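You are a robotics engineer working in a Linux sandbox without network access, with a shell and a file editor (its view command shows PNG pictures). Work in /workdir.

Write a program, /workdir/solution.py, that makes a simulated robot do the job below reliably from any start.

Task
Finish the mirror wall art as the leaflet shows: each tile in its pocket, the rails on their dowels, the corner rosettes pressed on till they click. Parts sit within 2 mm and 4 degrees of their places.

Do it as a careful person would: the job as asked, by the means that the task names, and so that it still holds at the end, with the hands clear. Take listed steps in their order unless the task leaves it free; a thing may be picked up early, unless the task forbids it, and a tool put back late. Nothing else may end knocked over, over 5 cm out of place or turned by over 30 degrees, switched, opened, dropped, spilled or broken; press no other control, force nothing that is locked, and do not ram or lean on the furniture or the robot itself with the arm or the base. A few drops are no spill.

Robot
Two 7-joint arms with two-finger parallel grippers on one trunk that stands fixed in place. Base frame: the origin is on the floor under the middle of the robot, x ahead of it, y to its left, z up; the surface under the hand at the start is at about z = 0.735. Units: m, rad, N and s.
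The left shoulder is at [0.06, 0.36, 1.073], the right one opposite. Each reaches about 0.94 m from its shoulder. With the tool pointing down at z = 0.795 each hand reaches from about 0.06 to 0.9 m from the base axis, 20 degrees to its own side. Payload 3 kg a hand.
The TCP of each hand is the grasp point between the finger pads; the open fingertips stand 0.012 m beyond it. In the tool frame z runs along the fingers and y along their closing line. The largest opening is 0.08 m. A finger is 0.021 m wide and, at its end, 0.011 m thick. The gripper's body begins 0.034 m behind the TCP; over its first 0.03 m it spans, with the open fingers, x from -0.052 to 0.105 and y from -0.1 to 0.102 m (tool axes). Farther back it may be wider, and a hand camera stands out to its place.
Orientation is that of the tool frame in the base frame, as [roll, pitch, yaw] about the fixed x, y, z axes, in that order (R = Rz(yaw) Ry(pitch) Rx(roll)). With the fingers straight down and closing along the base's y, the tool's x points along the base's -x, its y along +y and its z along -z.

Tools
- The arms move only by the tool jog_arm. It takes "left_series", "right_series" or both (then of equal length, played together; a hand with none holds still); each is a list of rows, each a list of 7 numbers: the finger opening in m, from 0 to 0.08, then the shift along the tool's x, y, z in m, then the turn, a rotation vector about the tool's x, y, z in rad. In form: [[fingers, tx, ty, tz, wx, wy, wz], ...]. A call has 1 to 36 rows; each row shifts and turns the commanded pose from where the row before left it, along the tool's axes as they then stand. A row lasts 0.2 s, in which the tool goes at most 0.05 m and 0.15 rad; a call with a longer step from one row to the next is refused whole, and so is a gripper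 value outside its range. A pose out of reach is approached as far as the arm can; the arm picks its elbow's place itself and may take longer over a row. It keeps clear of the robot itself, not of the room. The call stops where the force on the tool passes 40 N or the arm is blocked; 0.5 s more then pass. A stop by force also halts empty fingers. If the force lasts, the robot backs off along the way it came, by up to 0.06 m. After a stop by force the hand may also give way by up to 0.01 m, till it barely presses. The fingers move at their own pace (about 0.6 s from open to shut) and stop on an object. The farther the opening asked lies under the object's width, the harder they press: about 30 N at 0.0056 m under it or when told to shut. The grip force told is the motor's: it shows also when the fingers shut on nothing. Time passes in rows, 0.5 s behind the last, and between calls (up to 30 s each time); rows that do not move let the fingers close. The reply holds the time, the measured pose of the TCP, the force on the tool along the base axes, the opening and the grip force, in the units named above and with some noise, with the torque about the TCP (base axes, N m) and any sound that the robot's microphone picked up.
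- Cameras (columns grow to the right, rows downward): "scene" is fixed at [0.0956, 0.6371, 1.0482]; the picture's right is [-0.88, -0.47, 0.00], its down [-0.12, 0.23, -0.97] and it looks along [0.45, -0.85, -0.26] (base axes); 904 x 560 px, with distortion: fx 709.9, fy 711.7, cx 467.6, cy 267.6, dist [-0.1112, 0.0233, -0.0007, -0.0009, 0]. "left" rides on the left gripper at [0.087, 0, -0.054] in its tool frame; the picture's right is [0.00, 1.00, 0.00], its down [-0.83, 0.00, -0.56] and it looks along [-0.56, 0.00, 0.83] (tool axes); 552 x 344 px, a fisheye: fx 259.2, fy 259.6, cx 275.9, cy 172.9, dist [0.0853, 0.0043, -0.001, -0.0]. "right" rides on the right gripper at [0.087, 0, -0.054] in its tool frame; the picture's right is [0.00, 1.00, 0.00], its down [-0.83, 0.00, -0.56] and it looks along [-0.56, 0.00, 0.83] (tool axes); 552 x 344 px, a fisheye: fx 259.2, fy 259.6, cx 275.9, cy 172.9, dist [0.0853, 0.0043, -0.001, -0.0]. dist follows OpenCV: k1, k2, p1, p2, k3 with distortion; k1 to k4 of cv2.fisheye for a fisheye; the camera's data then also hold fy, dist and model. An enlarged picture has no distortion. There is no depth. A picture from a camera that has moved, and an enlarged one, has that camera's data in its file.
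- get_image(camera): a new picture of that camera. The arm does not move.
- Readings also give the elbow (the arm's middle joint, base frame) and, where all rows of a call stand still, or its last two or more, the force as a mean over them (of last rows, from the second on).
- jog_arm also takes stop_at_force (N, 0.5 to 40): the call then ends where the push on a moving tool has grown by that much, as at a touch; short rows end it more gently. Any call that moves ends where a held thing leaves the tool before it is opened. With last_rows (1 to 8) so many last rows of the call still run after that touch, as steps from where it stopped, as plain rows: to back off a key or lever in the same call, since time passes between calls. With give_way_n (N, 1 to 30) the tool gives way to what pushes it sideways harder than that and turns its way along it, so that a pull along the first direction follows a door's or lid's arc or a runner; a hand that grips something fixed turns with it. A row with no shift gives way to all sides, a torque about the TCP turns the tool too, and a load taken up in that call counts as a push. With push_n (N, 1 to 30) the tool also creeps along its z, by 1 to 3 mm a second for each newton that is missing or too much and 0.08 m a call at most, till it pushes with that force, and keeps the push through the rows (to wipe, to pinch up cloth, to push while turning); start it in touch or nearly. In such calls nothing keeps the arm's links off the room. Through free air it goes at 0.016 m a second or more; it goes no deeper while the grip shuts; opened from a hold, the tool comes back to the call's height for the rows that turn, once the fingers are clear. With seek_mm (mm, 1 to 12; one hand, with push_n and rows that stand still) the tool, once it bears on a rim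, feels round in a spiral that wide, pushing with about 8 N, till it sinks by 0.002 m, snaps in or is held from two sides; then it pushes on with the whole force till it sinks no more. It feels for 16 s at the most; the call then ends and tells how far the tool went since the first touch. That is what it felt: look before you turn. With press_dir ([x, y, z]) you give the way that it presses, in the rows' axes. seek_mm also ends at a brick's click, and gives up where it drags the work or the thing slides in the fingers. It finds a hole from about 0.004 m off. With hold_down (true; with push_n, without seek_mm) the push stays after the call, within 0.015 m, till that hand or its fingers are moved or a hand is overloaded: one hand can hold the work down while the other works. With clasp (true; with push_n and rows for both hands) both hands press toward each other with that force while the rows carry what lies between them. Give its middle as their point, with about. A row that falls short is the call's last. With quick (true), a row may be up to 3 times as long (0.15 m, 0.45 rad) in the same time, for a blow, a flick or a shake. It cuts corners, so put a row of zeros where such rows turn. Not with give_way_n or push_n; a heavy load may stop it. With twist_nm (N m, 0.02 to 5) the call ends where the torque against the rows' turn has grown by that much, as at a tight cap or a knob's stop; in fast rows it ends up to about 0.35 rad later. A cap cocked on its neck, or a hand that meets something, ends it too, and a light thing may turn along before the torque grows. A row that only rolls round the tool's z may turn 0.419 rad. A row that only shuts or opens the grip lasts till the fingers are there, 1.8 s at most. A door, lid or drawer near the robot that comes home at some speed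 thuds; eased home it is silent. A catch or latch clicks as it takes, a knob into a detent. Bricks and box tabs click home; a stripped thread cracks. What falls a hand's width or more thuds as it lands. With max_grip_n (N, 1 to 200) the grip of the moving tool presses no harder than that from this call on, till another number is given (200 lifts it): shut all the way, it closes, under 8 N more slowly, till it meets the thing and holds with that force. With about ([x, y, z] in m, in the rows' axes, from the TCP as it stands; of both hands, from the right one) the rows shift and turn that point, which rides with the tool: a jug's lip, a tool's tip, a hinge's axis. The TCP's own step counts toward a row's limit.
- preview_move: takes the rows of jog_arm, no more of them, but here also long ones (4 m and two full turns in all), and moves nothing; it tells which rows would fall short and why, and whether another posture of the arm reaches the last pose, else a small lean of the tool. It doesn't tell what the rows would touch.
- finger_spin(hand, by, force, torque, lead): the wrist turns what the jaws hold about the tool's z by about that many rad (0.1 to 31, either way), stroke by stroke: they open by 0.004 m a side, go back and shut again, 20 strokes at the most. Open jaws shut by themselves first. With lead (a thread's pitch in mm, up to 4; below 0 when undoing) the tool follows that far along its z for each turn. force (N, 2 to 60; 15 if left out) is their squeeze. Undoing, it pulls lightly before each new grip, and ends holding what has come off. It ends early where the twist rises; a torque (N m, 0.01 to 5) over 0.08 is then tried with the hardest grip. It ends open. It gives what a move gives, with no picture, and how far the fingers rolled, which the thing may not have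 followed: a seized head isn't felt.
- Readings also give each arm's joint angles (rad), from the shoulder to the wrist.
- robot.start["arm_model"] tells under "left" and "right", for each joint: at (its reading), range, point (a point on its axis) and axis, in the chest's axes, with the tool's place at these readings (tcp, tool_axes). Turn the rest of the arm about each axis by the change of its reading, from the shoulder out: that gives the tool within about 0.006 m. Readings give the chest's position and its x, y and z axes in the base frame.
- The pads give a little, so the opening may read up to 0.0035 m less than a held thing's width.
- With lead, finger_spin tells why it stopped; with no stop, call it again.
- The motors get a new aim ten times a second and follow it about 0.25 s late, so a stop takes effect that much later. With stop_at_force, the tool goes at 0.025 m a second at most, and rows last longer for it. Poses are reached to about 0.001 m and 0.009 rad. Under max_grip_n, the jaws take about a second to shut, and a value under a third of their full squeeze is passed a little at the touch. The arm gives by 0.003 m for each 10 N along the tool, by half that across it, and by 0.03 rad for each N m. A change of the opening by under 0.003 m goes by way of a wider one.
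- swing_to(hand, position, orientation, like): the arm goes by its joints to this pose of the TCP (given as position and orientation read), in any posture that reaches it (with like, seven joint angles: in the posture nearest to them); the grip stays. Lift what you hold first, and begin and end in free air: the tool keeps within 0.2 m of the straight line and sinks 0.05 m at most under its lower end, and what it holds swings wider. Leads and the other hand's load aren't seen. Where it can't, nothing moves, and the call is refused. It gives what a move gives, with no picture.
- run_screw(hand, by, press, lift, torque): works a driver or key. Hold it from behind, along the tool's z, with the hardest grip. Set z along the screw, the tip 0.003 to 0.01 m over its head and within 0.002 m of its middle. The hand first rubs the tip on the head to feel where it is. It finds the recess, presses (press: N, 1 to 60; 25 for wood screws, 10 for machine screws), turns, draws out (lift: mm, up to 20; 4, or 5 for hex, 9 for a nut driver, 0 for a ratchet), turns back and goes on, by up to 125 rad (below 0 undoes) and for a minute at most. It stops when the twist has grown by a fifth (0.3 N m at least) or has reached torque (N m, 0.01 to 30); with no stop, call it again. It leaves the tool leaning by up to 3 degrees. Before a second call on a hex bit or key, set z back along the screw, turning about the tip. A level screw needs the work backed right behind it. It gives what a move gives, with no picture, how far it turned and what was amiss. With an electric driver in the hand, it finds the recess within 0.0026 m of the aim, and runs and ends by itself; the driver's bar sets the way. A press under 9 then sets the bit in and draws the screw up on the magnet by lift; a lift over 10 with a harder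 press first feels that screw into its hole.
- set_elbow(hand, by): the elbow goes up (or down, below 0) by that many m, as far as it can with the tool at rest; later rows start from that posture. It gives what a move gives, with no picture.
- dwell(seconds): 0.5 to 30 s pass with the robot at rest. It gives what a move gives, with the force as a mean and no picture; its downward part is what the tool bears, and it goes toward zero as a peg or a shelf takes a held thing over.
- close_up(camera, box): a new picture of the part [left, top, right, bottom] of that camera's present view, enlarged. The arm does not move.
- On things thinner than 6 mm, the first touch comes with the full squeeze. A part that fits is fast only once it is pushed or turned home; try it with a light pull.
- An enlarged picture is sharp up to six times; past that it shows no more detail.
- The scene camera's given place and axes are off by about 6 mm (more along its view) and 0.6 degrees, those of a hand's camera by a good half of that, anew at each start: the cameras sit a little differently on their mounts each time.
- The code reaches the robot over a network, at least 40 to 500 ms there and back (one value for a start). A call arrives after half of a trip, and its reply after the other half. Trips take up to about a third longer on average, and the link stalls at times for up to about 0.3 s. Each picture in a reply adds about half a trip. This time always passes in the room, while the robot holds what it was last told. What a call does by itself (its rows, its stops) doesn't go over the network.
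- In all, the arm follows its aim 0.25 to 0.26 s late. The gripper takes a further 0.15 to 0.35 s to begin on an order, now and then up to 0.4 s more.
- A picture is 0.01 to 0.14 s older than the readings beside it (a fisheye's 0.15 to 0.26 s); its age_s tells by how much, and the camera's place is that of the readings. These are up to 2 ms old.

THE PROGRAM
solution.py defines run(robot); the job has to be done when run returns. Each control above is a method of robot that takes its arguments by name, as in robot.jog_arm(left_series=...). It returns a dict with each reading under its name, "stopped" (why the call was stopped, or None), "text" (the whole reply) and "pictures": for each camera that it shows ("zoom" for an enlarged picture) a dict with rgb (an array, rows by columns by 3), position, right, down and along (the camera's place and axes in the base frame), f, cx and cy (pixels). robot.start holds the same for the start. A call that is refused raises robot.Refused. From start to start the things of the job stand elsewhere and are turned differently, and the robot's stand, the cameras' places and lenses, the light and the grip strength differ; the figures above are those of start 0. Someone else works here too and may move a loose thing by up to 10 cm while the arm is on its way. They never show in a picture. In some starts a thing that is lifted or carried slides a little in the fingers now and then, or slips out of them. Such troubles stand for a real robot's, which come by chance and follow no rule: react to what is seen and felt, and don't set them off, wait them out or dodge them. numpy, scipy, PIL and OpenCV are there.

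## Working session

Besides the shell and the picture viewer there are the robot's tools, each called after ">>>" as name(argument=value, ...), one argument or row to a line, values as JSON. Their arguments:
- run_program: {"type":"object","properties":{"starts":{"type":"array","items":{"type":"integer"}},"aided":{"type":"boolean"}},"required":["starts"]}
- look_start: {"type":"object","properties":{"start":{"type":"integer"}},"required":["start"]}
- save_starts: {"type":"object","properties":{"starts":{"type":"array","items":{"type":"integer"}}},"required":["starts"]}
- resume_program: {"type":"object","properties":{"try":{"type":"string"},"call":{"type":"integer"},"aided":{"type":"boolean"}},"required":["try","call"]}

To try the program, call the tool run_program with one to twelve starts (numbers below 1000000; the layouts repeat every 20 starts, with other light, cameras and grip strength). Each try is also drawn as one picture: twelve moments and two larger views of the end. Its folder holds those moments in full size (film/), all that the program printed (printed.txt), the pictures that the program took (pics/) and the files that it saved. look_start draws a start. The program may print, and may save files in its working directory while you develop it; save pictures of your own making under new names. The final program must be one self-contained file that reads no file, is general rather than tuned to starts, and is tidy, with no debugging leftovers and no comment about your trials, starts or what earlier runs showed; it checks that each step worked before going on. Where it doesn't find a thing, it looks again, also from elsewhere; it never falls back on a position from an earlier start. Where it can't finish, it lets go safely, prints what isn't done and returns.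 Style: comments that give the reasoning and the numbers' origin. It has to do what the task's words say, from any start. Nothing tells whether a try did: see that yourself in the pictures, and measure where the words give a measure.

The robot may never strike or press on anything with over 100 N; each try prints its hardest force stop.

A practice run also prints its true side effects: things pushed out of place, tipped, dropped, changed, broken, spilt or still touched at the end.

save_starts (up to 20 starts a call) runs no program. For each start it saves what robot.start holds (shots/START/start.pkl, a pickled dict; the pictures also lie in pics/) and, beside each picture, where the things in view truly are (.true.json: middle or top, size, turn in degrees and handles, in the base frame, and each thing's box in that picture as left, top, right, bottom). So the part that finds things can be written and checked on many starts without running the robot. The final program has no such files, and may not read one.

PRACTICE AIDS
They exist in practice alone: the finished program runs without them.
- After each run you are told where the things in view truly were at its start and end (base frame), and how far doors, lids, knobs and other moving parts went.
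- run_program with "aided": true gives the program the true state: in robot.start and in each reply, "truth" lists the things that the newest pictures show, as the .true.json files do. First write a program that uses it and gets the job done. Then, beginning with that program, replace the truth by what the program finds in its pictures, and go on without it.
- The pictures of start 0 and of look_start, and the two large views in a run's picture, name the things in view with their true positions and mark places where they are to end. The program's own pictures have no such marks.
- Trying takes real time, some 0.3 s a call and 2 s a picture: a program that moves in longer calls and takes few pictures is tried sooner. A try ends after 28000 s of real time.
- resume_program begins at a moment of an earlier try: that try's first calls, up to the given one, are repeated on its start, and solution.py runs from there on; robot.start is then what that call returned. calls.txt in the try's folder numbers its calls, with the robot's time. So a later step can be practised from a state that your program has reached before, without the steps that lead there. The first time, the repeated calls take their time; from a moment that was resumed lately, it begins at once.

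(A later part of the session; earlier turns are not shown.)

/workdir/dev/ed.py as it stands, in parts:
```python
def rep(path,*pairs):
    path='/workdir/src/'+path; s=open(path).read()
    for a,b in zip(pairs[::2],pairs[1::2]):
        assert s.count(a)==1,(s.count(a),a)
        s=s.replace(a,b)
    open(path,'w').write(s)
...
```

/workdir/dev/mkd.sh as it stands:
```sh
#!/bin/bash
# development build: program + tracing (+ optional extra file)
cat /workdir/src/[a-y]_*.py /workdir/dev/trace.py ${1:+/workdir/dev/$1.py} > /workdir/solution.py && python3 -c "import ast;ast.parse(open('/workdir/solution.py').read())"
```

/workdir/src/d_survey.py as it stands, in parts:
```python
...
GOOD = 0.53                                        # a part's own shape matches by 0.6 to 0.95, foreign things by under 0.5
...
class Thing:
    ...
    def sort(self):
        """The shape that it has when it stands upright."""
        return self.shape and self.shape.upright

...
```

```bash
cd /workdir; sed -n 281,560p src/g_job.py
```

```text
        return view

    def let_go(self, arm):
        """Opens by 2 mm a side, which is what the next row of tiles leaves, and rises."""
        arm.load = None
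        arm.fingers(arm.opening + 5.5 * MM)
        arm.move(shifted(arm.pose, UP * HOVER), step=0.015, rest=1)

    def set_down(self, arm, goal):
        """Stands the held thing on the table."""
        self.travel(arm, shifted(goal @ inverse(arm.held), UP * 0.02))
        arm.lower(0.026, 4, 3 * MM)
        arm.load.moved_to(goal, 5 * MM)
        self.let_go(arm)

    def drag(self, arm, thing, tool, opening, shift):
        arm.grip = opening
        self.travel(arm, shifted(tool, UP * 0.015))
        arm.settle(shifted(tool, UP * 0.015))
        if opening:
            arm.lower(0.015, 3)
            arm.jog(arm.rows([shifted(arm.pose, shift)], 4 * MM), stop_at_force=12)
            arm.move(shifted(arm.pose, -0.05 * shift), step=4 * MM, rest=1)       # off the rail, not to lift its edge
        elif arm.lower(0.02, 2) and abs(arm.position[2] - tool[2, 3]) < 4 * MM:
            # The arm's steps make the push waver by 3 N, so it takes about 10 N to keep a steady hold.
            start, down = arm.pose, [float(value) for value in -arm.pose[2, :3]]
            arm.jog(arm.rows([start] * 4 + [shifted(start, shift)], np.linalg.norm(shift) / 25), push_n=10, press_dir=down)
        else:
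            raise Trouble(f"the fingers have missed the {thing.shape.name}")
        share = 0.9 if opening else 0.5            # pressing fingers may slide by any part of the stroke
        thing.moved_to(shifted(thing.pose, share * shift), (1 - share) * np.linalg.norm(shift))
        arm.move(shifted(arm.pose, UP * (tool[2, 3] + 0.02 - arm.position[2])), step=5 * MM)

    def pull(self, thing, need):
        for arm in self.in_turn():
            for tool, opening, shift in itertools.islice(self.drags(arm, thing), 40):
                if self.can_do(arm, tool, [shifted(tool, shift)], need):
                    self.drag(arm, thing, tool, opening, shift)
                    return True
        return False

    def ferry(self, thing, need, upright=False):
        """Carries a thing to another place on the table, and stands it up on the way if asked."""
        for arm in self.in_turn():
            picks = self.picks(arm, thing, thing.pose, not upright)[:4]
            ways = self.onto_table(arm, thing, picks, thing.sort if upright else thing.shape)
            way = self.rehearse(thing, zip(itertools.repeat(arm), ways), need)
            if way:
                self.take(arm, thing, *way[1:3])
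                self.set_down(arm, way[3])
                return True
        return False

    def pass_over(self, thing, need):
        """Turns a fallen rail by passing it from hand to hand."""
        for giver, taker in itertools.permutations(self.in_turn()):
            for way, (_, grip, opening, goal, _) in self.passes(giver, taker, thing):
                if self.rehearse(thing, [(giver, way)], need):
                    self.take(giver, thing, *way[1:3])
                    self.travel(giver, way[3] @ inverse(giver.held))
                    self.take_over(giver, taker, grip, opening, goal)
                    self.set_down(taker, goal)
                    return True
        return False

    def take_over(self, giver, taker, grip, opening, goal):
        """The second hand takes what the first holds out. However that goes, the hand that is left empty clears off."""
        thing, pose, back = giver.load, giver.pose @ giver.held, frame((0, 0, -0.04))
        self.working, taker.grip, tool = taker, opening, pose @ grip
        try:
            onward = self.route(taker, tool, goal @ grip, thing, inverse(grip))
            if not (onward and self.prepare(taker, tool @ back, onward) and taker.can_follow([tool @ back, tool])):
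                raise Trouble(f"the {taker.side} hand does not reach the other")
            self.travel(taker, tool @ back)
            self.grasp(taker, thing, pose, grip)
            thing.stands_at(goal)                  # this hand could not lay it back where it came from
        finally:
            empty, full = (giver, taker) if taker.load else (taker, giver)
            self.working, empty.load = empty, None
            empty.fingers(opening + 5 * MM)
            empty.move(empty.pose @ back, step=0.02)
            self.turn_to(full)

    def bring_near(self, thing, need):
        """Stands up, carries or drags a thing that can't go straight to its seat; returns whether it could."""
        stood = thing.fallen and (self.pass_over(thing, need) if thing.is_rail else self.ferry(thing, need, True))
        return stood or self.ferry(thing, need) or self.pull(thing, need)

    def clear_panel(self, sort):
        """A part that has slipped may have landed on the panel, where the survey is blind; it is carried back to the table.

        Streaks in the panel's face can pass for a rail, so it is sought there only if the table is short of one.
        """
        pose, seats = self.panel, [seat for seat in self.empty() if seat.shape is sort]
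        if sum(clearance([thing.solid], self.built(), 0) > -3 * MM for thing in self.candidates(seats)) == len(seats):
            return
        for wide, radius, swing in ((0.18 + sort.radius / 2, 0.2, np.pi), (sort.radius + 0.04, 0.025, 0.2)):
            view = self.look_at_panel(frame(pose[:3, 3]), wide, (self.surveys + 1) % 3, None)
            guesses = find_aloft(view, self.room, self.panel, self.filled, self.things, sort, pose, radius, swing)
            if not guesses:
                return
            pose = guesses[0][2]
        thing = Thing(guesses)
        self.things = [other for other in self.things if other.solid.gap(thing.solid) > 0] + [thing]
        if not (self.ferry(thing, ROOMY) or self.ferry(thing, 0.0)):
            raise Trouble(f"a {sort.name} lies on the panel, out of reach")

    def insert(self, arm, seat, goal):
        """Leads the held part into its seat and lets go. Its bevel takes up 2 mm; where that is not
        enough, the touch gives its true height, and a new picture then gives its place."""
        shape, rests = seat.shape, RESTS[seat.shape.kind]
        place, arm.clicked = inverse(self.panel) @ goal, False
        self.travel(arm, shifted(goal @ inverse(arm.held), UP * (CRUISE - 0.01 - goal[2, 3])), rest=3)
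        view = self.look_in_hand(arm)
        self.track_panel(view, [shape.hull.at(view.tool @ arm.held)])
        self.open_seat = seat
        for x, y in ((0, 0), (0, 0), (0, 0), (2, 0), (-2, 0), (0, 1.5), (0, -1.5), (4, 0), (-4, 0), (6.5, 0), (-6.5, 0)):
            goal = self.panel @ place
            above = goal @ flat(x * MM, y * MM, 0, rests[-1] + 2.5 * MM) @ inverse(arm.held)
            if not arm.jog(arm.rows([above], 5 * MM), stop_at_force=6):
                arm.settle(above)
            elif arm.position[2] > above[2, 3] + 5 * MM:
                raise Trouble(f"something lies on the seat of the {shape.name}")
            if self.push_home(arm, seat, goal):
                return
            # It has come to rest above its seat, sunk in by about half its bevel.
            pose = arm.pose @ arm.held
            error = min(goal[2, 3] + np.array(rests) - 0.8 * MM - pose[2, 3], key=abs)
            arm.held = inverse(arm.pose) @ shifted(pose, UP * error)
            arm.move(shifted(arm.pose, UP * 8 * MM), step=4 * MM, rest=3)
            view = self.look_in_hand(arm, touched=True)
            self.track_panel(view, [shape.hull.at(view.tool @ arm.held)])
        raise Trouble(f"the {shape.name} does not go in")

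    def push_home(self, arm, seat, goal):
        """Lowers the held part with a light hand; returns whether it went in."""
        entry = RESTS[seat.shape.kind][0]

        def left():
            return (arm.pose @ arm.held)[2, 3] - goal[2, 3]

        # A bevel that leads the part aside may stop the first, lightest push.
        for force in (4, 7):
            if left() > 1.2 * MM:
                arm.lower(left() + (0.5 * MM if seat.shape.kind != "rosette" else 0), force)
        if seat.shape.kind == "tile" and 1.8 * MM < left() < 0.7 * entry:         # it is past the rim, but rubs
            arm.lower(left() + 2 * MM, 12)
        if seat.shape.kind == "rosette":           # it clicks at about 6 N, 1 mm above its seat
            for force in (12, 20, 30):
                if left() < entry / 2 and not arm.clicked:
                    arm.lower(left() + force * 0.3 * MM, force)
            return arm.clicked or left() < 2 * MM
        return left() < 0.45 * entry

    def sits(self, view, seat):
        """Whether the picture shows the part in its seat. One that rides high looks shifted by nearly as much."""
        shape, pose = seat.shape, self.panel @ seat.pose
        covers = view.fingers() + [solid.at(self.panel) for solid in panel_with(set(self.filled) - {seat}).solids]
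        swing = bool(shape.period) / shape.radius
        fit, match = fit_pose(view, shape, pose, sliding(2 * MM, 2 * MM * swing), sliding(4 * MM, 3 * MM * swing), covers)
        return match > GOOD and np.linalg.norm(carry(fit, shape.corners) - carry(pose, shape.corners), axis=1).max() < 1.7 * MM

    def check(self, felt=False, clicked=False):
        """Looks at the seat last worked on; returns whether its part is in it.

        Unless a tile was felt to go in, the look is from its long side, where riding high shows best.
        """
        seat, shape = self.open_seat, self.open_seat.shape
        for skip in range(3):
            pose = self.panel @ seat.pose
            across = shape.kind == "rail" or (shape.kind == "tile" and not felt)
            yaw = wrap(2 * yaw_of(pose) + np.pi) / 2 if across else yaw_and_lean(self.working.pose)[0]
            view = self.look_at_panel(pose, max(0.09, shape.radius + 0.02), skip, yaw)
            self.track_panel(view, [shape.hull.at(pose)])
            if clicked or self.sits(view, seat):
                self.filled.append(seat)
                break
        self.open_seat = None
        return seat in self.filled

    def mount_next(self):
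        """Puts one more part of the leaflet's present step in place, or else brings one nearer.

        A cramped arm is used only if moving the part does not help.
        """
        empty, awkward = self.empty(), []
        for thing in self.candidates([seat for seat in empty if seat.step == empty[0].step]):
            if self.mount(thing, ROOMY if thing.moves < 2 else 0.0):
                return
            awkward.append(thing)
        for act, need in ((self.bring_near, ROOMY), (self.mount, 0.0), (self.bring_near, 0.0)):
            if any(act(thing, need) for thing in awkward):
                return
        raise Trouble(f"no part for step {empty[0].step} is " + ("within reach" if awkward else "found"))

    def mount(self, thing, need):
        """Takes a thing straight to its seat; returns whether an arm has a way for that."""
        ways = [(arm, way) for arm in self.arms for way in self.onto_seats(arm, thing, thing.pose)[:8]]
        way = self.rehearse(thing, sorted(ways, key=lambda item: item[1][0] + 0.4 * (item[0] is not self.working)), need)
        if not way:
            return False
        arm, grip, opening, goal, seat = way
        self.take(arm, thing, grip, opening)
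        self.insert(arm, seat, goal)
        left_at, clicked = arm.pose, arm.clicked
        self.let_go(arm)
        self.things.remove(thing)
        if self.check(True, clicked):
            return True
        # It rides high, or it is not the part it seemed to be: it is taken out just as it was left.
        arm.grip = thing.shape.width + 6 * MM
        self.travel(arm, shifted(left_at, UP * HOVER))
        arm.settle(shifted(left_at, UP * HOVER))
        self.grasp(arm, thing, left_at @ inverse(grip), grip)
        raise Trouble(f"the {seat.shape.name} is not in its seat")

    def free_hands(self):
        """Stands what a hand holds back where it came from, and takes the hand up."""
        arm = next((arm for arm in self.arms if arm.load), self.working)
        if arm.load:
            try:
                self.set_down(arm, arm.load.pose)
            except Trouble:
                if arm.load:                       # there is no way back, so it is put down where the hand is
                    arm.lower(arm.position[2] - TABLE, 4, 3 * MM)
                    self.let_go(arm)
        if arm.position[2] < CRUISE + 0.03:
            arm.grip = max(arm.grip, arm.opening + 5.5 * MM) if arm.opening > 5 * MM else arm.grip
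            arm.fingers(arm.grip)
            arm.move(shifted(arm.pose, UP * 0.05), step=0.01)

    def work(self):
        """Follows the leaflet step by step. After any trouble the table is surveyed anew."""
        known = False
        while self.empty() and self.setbacks < 18:
            try:
                if not known:
                    self.free_hands()
                    self.survey()
                    for sort in self.dropped():
                        self.clear_panel(sort)
                    known = True
                else:
                    done = len(self.filled)
                    self.mount_next()
                    self.setbacks = 0 if len(self.filled) > done else self.setbacks + 1
            except Trouble as trouble:
                print(f"Looking again: {trouble}.")
                known, self.setbacks = False, self.setbacks + 2


def run(robot):
    job = Job(robot)
    try:
        job.work()
    except robot.Refused as refusal:
        print("The robot refused a call:", refusal)
    try:
        job.free_hands()
        job.park(job.working)
    except (Trouble, robot.Refused) as trouble:
        print("While clearing the hands:", trouble)
    missing = [seat.shape.name for seat in job.empty()]
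    print("Not done: " + ", ".join(missing) if missing else "The wall art is finished.")
```

```bash
cd /workdir/dev; cat > _e.py <<'EOF'
from ed import *
rep('g_job.py',
'''        for wide, radius, swing in ((0.18 + sort.radius / 2, 0.2, np.pi), (sort.radius + 0.04, 0.025, 0.2)):
''',
'''        sure = 0.75 if sort.kind == "rail" else 0.68               # from near, a part matches by 0.78 to 0.98, a streak by 0.62
        for wide, radius, swing, least in ((0.18 + sort.radius / 2, 0.2, np.pi, GOOD), (sort.radius + 0.04, 0.025, 0.2, sure)):
''',
'''            if not guesses:
                return
            pose = guesses[0][2]
''',
'''            if not guesses or guesses[0][0] < least:
                return
            pose = guesses[0][2]
''')
EOF
cat ed.py; python3 _e.py; cat trace.py; cat f.sh lg.sh; ./mkd.sh
```

```text
def rep(path,*pairs):
    path='/workdir/src/'+path; s=open(path).read()
    for a,b in zip(pairs[::2],pairs[1::2]):
        assert s.count(a)==1,(s.count(a),a)
        s=s.replace(a,b)
    open(path,'w').write(s)
def cut(path,a,b,new):
    "replace from the start of a up to the start of b (b None: to the end)"
    path='/workdir/src/'+path; s=open(path).read()
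    assert s.count(a)==1,(s.count(a),a)
    i=s.index(a); k=len(s) if b is None else s.index(b,i+1)
    open(path,'w').write(s[:i]+new+s[k:])

# ======== development tracing (not part of the final program)
import pickle,time
_T=[0.0]; _N=[0]; _C=[0]
def _f(x):
    if isinstance(x,np.ndarray): return (np.r_[x[:3,3]*1e3,np.degrees(yaw_of(x))].round(1).tolist() if x.shape==(4,4) else x.round(3).tolist())
    if isinstance(x,(float,np.floating)): return round(float(x),3)
    if isinstance(x,Thing): return f"<{x.shape and x.shape.name} {x.match:.2f} {x.spot[:2].round(3).tolist()}>"
    if isinstance(x,Seat): return f"seat{SEATS.index(x)}"
    if isinstance(x,Shape): return x.name
    if isinstance(x,Arm): return x.side
    if isinstance(x,View): return f"v{x.n}"
    if isinstance(x,Model): return 'panel'
    if isinstance(x,(list,tuple)): return [_f(y) for y in x[:7]]
    if isinstance(x,Solid): return 's'
    return x
def log(*a):
    with open('log.txt','a') as f: print(f"{_T[0]:.0f}s c{_C[0]}",*[_f(x) for x in a],file=f)
def six(T): return np.r_[T[:3,3]*1e3,np.degrees(turn_of(T))].round(1).tolist()
_look=Arm.look
def look(self,points=None):
    v=_look(self,points); _N[0]+=1; v.n=_N[0]; _C[0]+=1
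    pickle.dump(dict(rgb=cv2.imencode('.png',v.rgb.astype(np.uint8))[1],f=v.f,cx=v.centre[0]+.5,cy=v.centre[1]+.5,tool=v.tool,mount=v.mount,opening=v.opening,held=self.held if self.load else None,panel=_J[0].panel,filled=[SEATS.index(s) for s in _J[0].filled]),open(f'v{v.n}.pkl','wb'))
    return v
Arm.look=look
_read=Arm.read
def read(self,reply):
    _read(self,reply); _T[0]=reply['time']; self.reply=reply
    if reply.get('truth'): _TR[0]=reply['truth']
    if reply is not self.robot.start: _C[0]+=1
    if reply.get('stopped') and 'changed by as much' not in reply['stopped']: log('   STOP',reply['stopped'][:150],self.pose,self.opening)
    with open('joints.txt','a') as f: print(_C[0],round(_T[0]),self.side,_f(self.pose),reply[self.side+'_joint angles'],reply[self.side+'_elbow'],file=f)
    if reply.get('heard'): log('   heard',reply['heard'])
_TR=[None]
Arm.read=read
_cf=Arm.can_follow
def can_follow(self,goals):
    rob=self.robot; got=[]
    class P:
        Refused=rob.Refused
        def preview_move(s,**k):
            try: r=rob.preview_move(**k)
            except Exception as e: got.append(str(e)); raise
            got.append(r['text']); return r
    self.robot=P()
    try: r=_cf(self,goals)
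    finally: self.robot=rob
    _C[0]+=1
    if not r: log('   cannot follow',self.side,goals[-1],got[0][:260].replace('\n',' '))
    return r
Arm.can_follow=can_follow
_lower=Arm.lower
def lower(self,depth,force,step=MM):
    z=self.position[2]; r=_lower(self,depth,force,step); log('    lower',round(depth*1e3,1),force,'->',r,round((z-self.position[2])*1e3,1),self.reply[self.side+'_ft_force']); return r
Arm.lower=lower
_fit=fit_pose; _Q=[0]
def fit_pose(view,model,pose,*a,**k):
    p,m=_fit(view,model,pose,*a,**k)
    if not _Q[0]: log('    fit',view,model,m,six(inverse(pose)@p))
    return p,m
_search=search
def search(*a,**k):
    _Q[0]+=1
    try: return _search(*a,**k)
    finally: _Q[0]-=1
_J=[None]
def _wrap(name,before=True,after=None):
    old=getattr(Job,name)
    def new(self,*a,**k):
        _J[0]=self
        if before: log(name,*a)
        try: r=old(self,*a,**k)
        except Trouble as t:
            if name in('mount_next','survey','free_hands'): log('TROUBLE',str(t))
            raise
        if after: after(self,r,*a)
        return r
    setattr(Job,name,new)
def _dump(j,r):
    log(' room',j.room.front,j.room.end,len(j.room.leaflets),j.panel,' '.join(_f(t) for t in j.things if t.match>0.4),len(j.things))
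    pickle.dump(dict(panel=j.panel,end=j.room.end,inland=np.packbits(j.room.inland),leaflets=[l.corners for l in j.room.leaflets],things=[([(m,s.name,p) for m,s,p in t.guesses],t.solid.corners) for t in j.things]),open(f'survey{j.surveys}.pkl','wb'))
_wrap('survey',after=_dump); _wrap('mount_next',False); _wrap('free_hands',False)
_wrap('inspect',False,lambda j,r,t:log(' inspect',f'v{_N[0]}',t,t.settled,t.pose if t.pose is not None else '',[(round(float(m),2),s.name) for m,s,_ in t.guesses[1:2]]))
_wrap('calibrate',False,lambda j,r,a:log(' mount',a,six(inverse(MOUNT)@a.mount)))
_wrap('take',after=lambda j,r,arm,*a:log('  held',six(arm.held)[:3],'lean',np.linalg.norm(yaw_and_lean(arm.pose)[1]),arm.opening,arm.reply[arm.side+'_grip_force']))
_wrap('push_home',False,lambda j,r,a,seat,goal:log('  push',r,six(inverse(goal)@a.pose@a.held)))
_wrap('check',False,lambda j,r,*a:log('  check',j.filled[-1:],r))
for _n in ('insert','set_down','drag'): _wrap(_n)

def _state(j):
    def arm(a): return dict(mount=None if a.mount is MOUNT else a.mount,reply={k:v for k,v in a.reply.items() if k!='pictures'},grip=a.grip)
    r=j.room
    return dict(start={k:v for k,v in j.arms[0].robot.start.items()},panel=j.panel,filled=[SEATS.index(s) for s in j.filled],surveys=j.surveys,working=j.working.side,
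        left=arm(j.arms[1]),right=arm(j.arms[0]),room={k:(np.packbits(v) if getattr(v,'dtype',0)==bool else v) for k,v in r.__dict__.items() if k not in('wall','slab','leaflets')},
        leaflets=[l.corners for l in r.leaflets],wall=r.wall.corners,
        things=[([(m,s.name,p) for m,s,p in t.guesses],t.solid.corners,t.settled,t.looks,t.match,t.shape and t.shape.name,t.pose) for t in j.things],c=_C[0],n=_N[0])
_mn=Job.mount_next
def _mount_next(self):
    s=_state(self)
    if not os.path.exists('start.pkl'): pickle.dump(s['start'],open('start.pkl','wb'))
    del s['start']; pickle.dump(s,open(f'state{_C[0]}.pkl','wb')); log('state',len(self.filled))
    return _mn(self)
import os
Job.mount_next=_mount_next
_sw=Arm.swing
def swing(self,stage,posture):
    q=self.joints; _sw(self,stage,posture); log('   swing',np.round(q,1).tolist(),'->',np.round(self.joints,1).tolist(),'off',np.abs(self.joints-posture).max())
Arm.swing=swing
_re=Arm.raise_elbow
def raise_elbow(self):
    q=self.joints; _re(self); log('   RAISE ELBOW',np.round(q,1).tolist(),'->',np.round(self.joints,1).tolist())
Arm.raise_elbow=raise_elbow
_fo=Job.follow
_lw=Job.leeway; _LW=[1]
def leeway(self,arm,way,postures=None):
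    r=_lw(self,arm,way,postures); _LW[0]=np.max(r); return r
Job.leeway=leeway
def follow(self,arm,goal,rest=2):
    _fo(self,arm,goal,rest)
    if _LW[0]<0.003: log('   follow leeway',_LW[0],arm.joints.round(1),'miss',np.linalg.norm(arm.position-goal[:3,3])*1e3)
Job.follow=follow

_park=Job.park
def park(self,arm): log('  park',arm); _park(self,arm)
Job.park=park
#!/bin/bash
# f.sh run start 'sed range' width
grep -v '^[0-9]*s c[0-9]* *\(fit\|state\|lower\|held\|room\|swing\|heard\|inspect.*<None\|inspect.*<[a-z0-9 ]* -\?0\.[0-3]\)' /workdir/runs/$1_start$2/log.txt | cut -c1-${4:-180} | sed -n "$3"
#!/bin/bash
# short log of the runs with this prefix
for d in /workdir/runs/$1*; do echo == $(basename $d); grep -v "fit \|lower\|state\|mount\|held\| room \|insert\|inspect\|check .* True\|heard snap" $d/log.txt | cut -c1-${2:-170}; done
```

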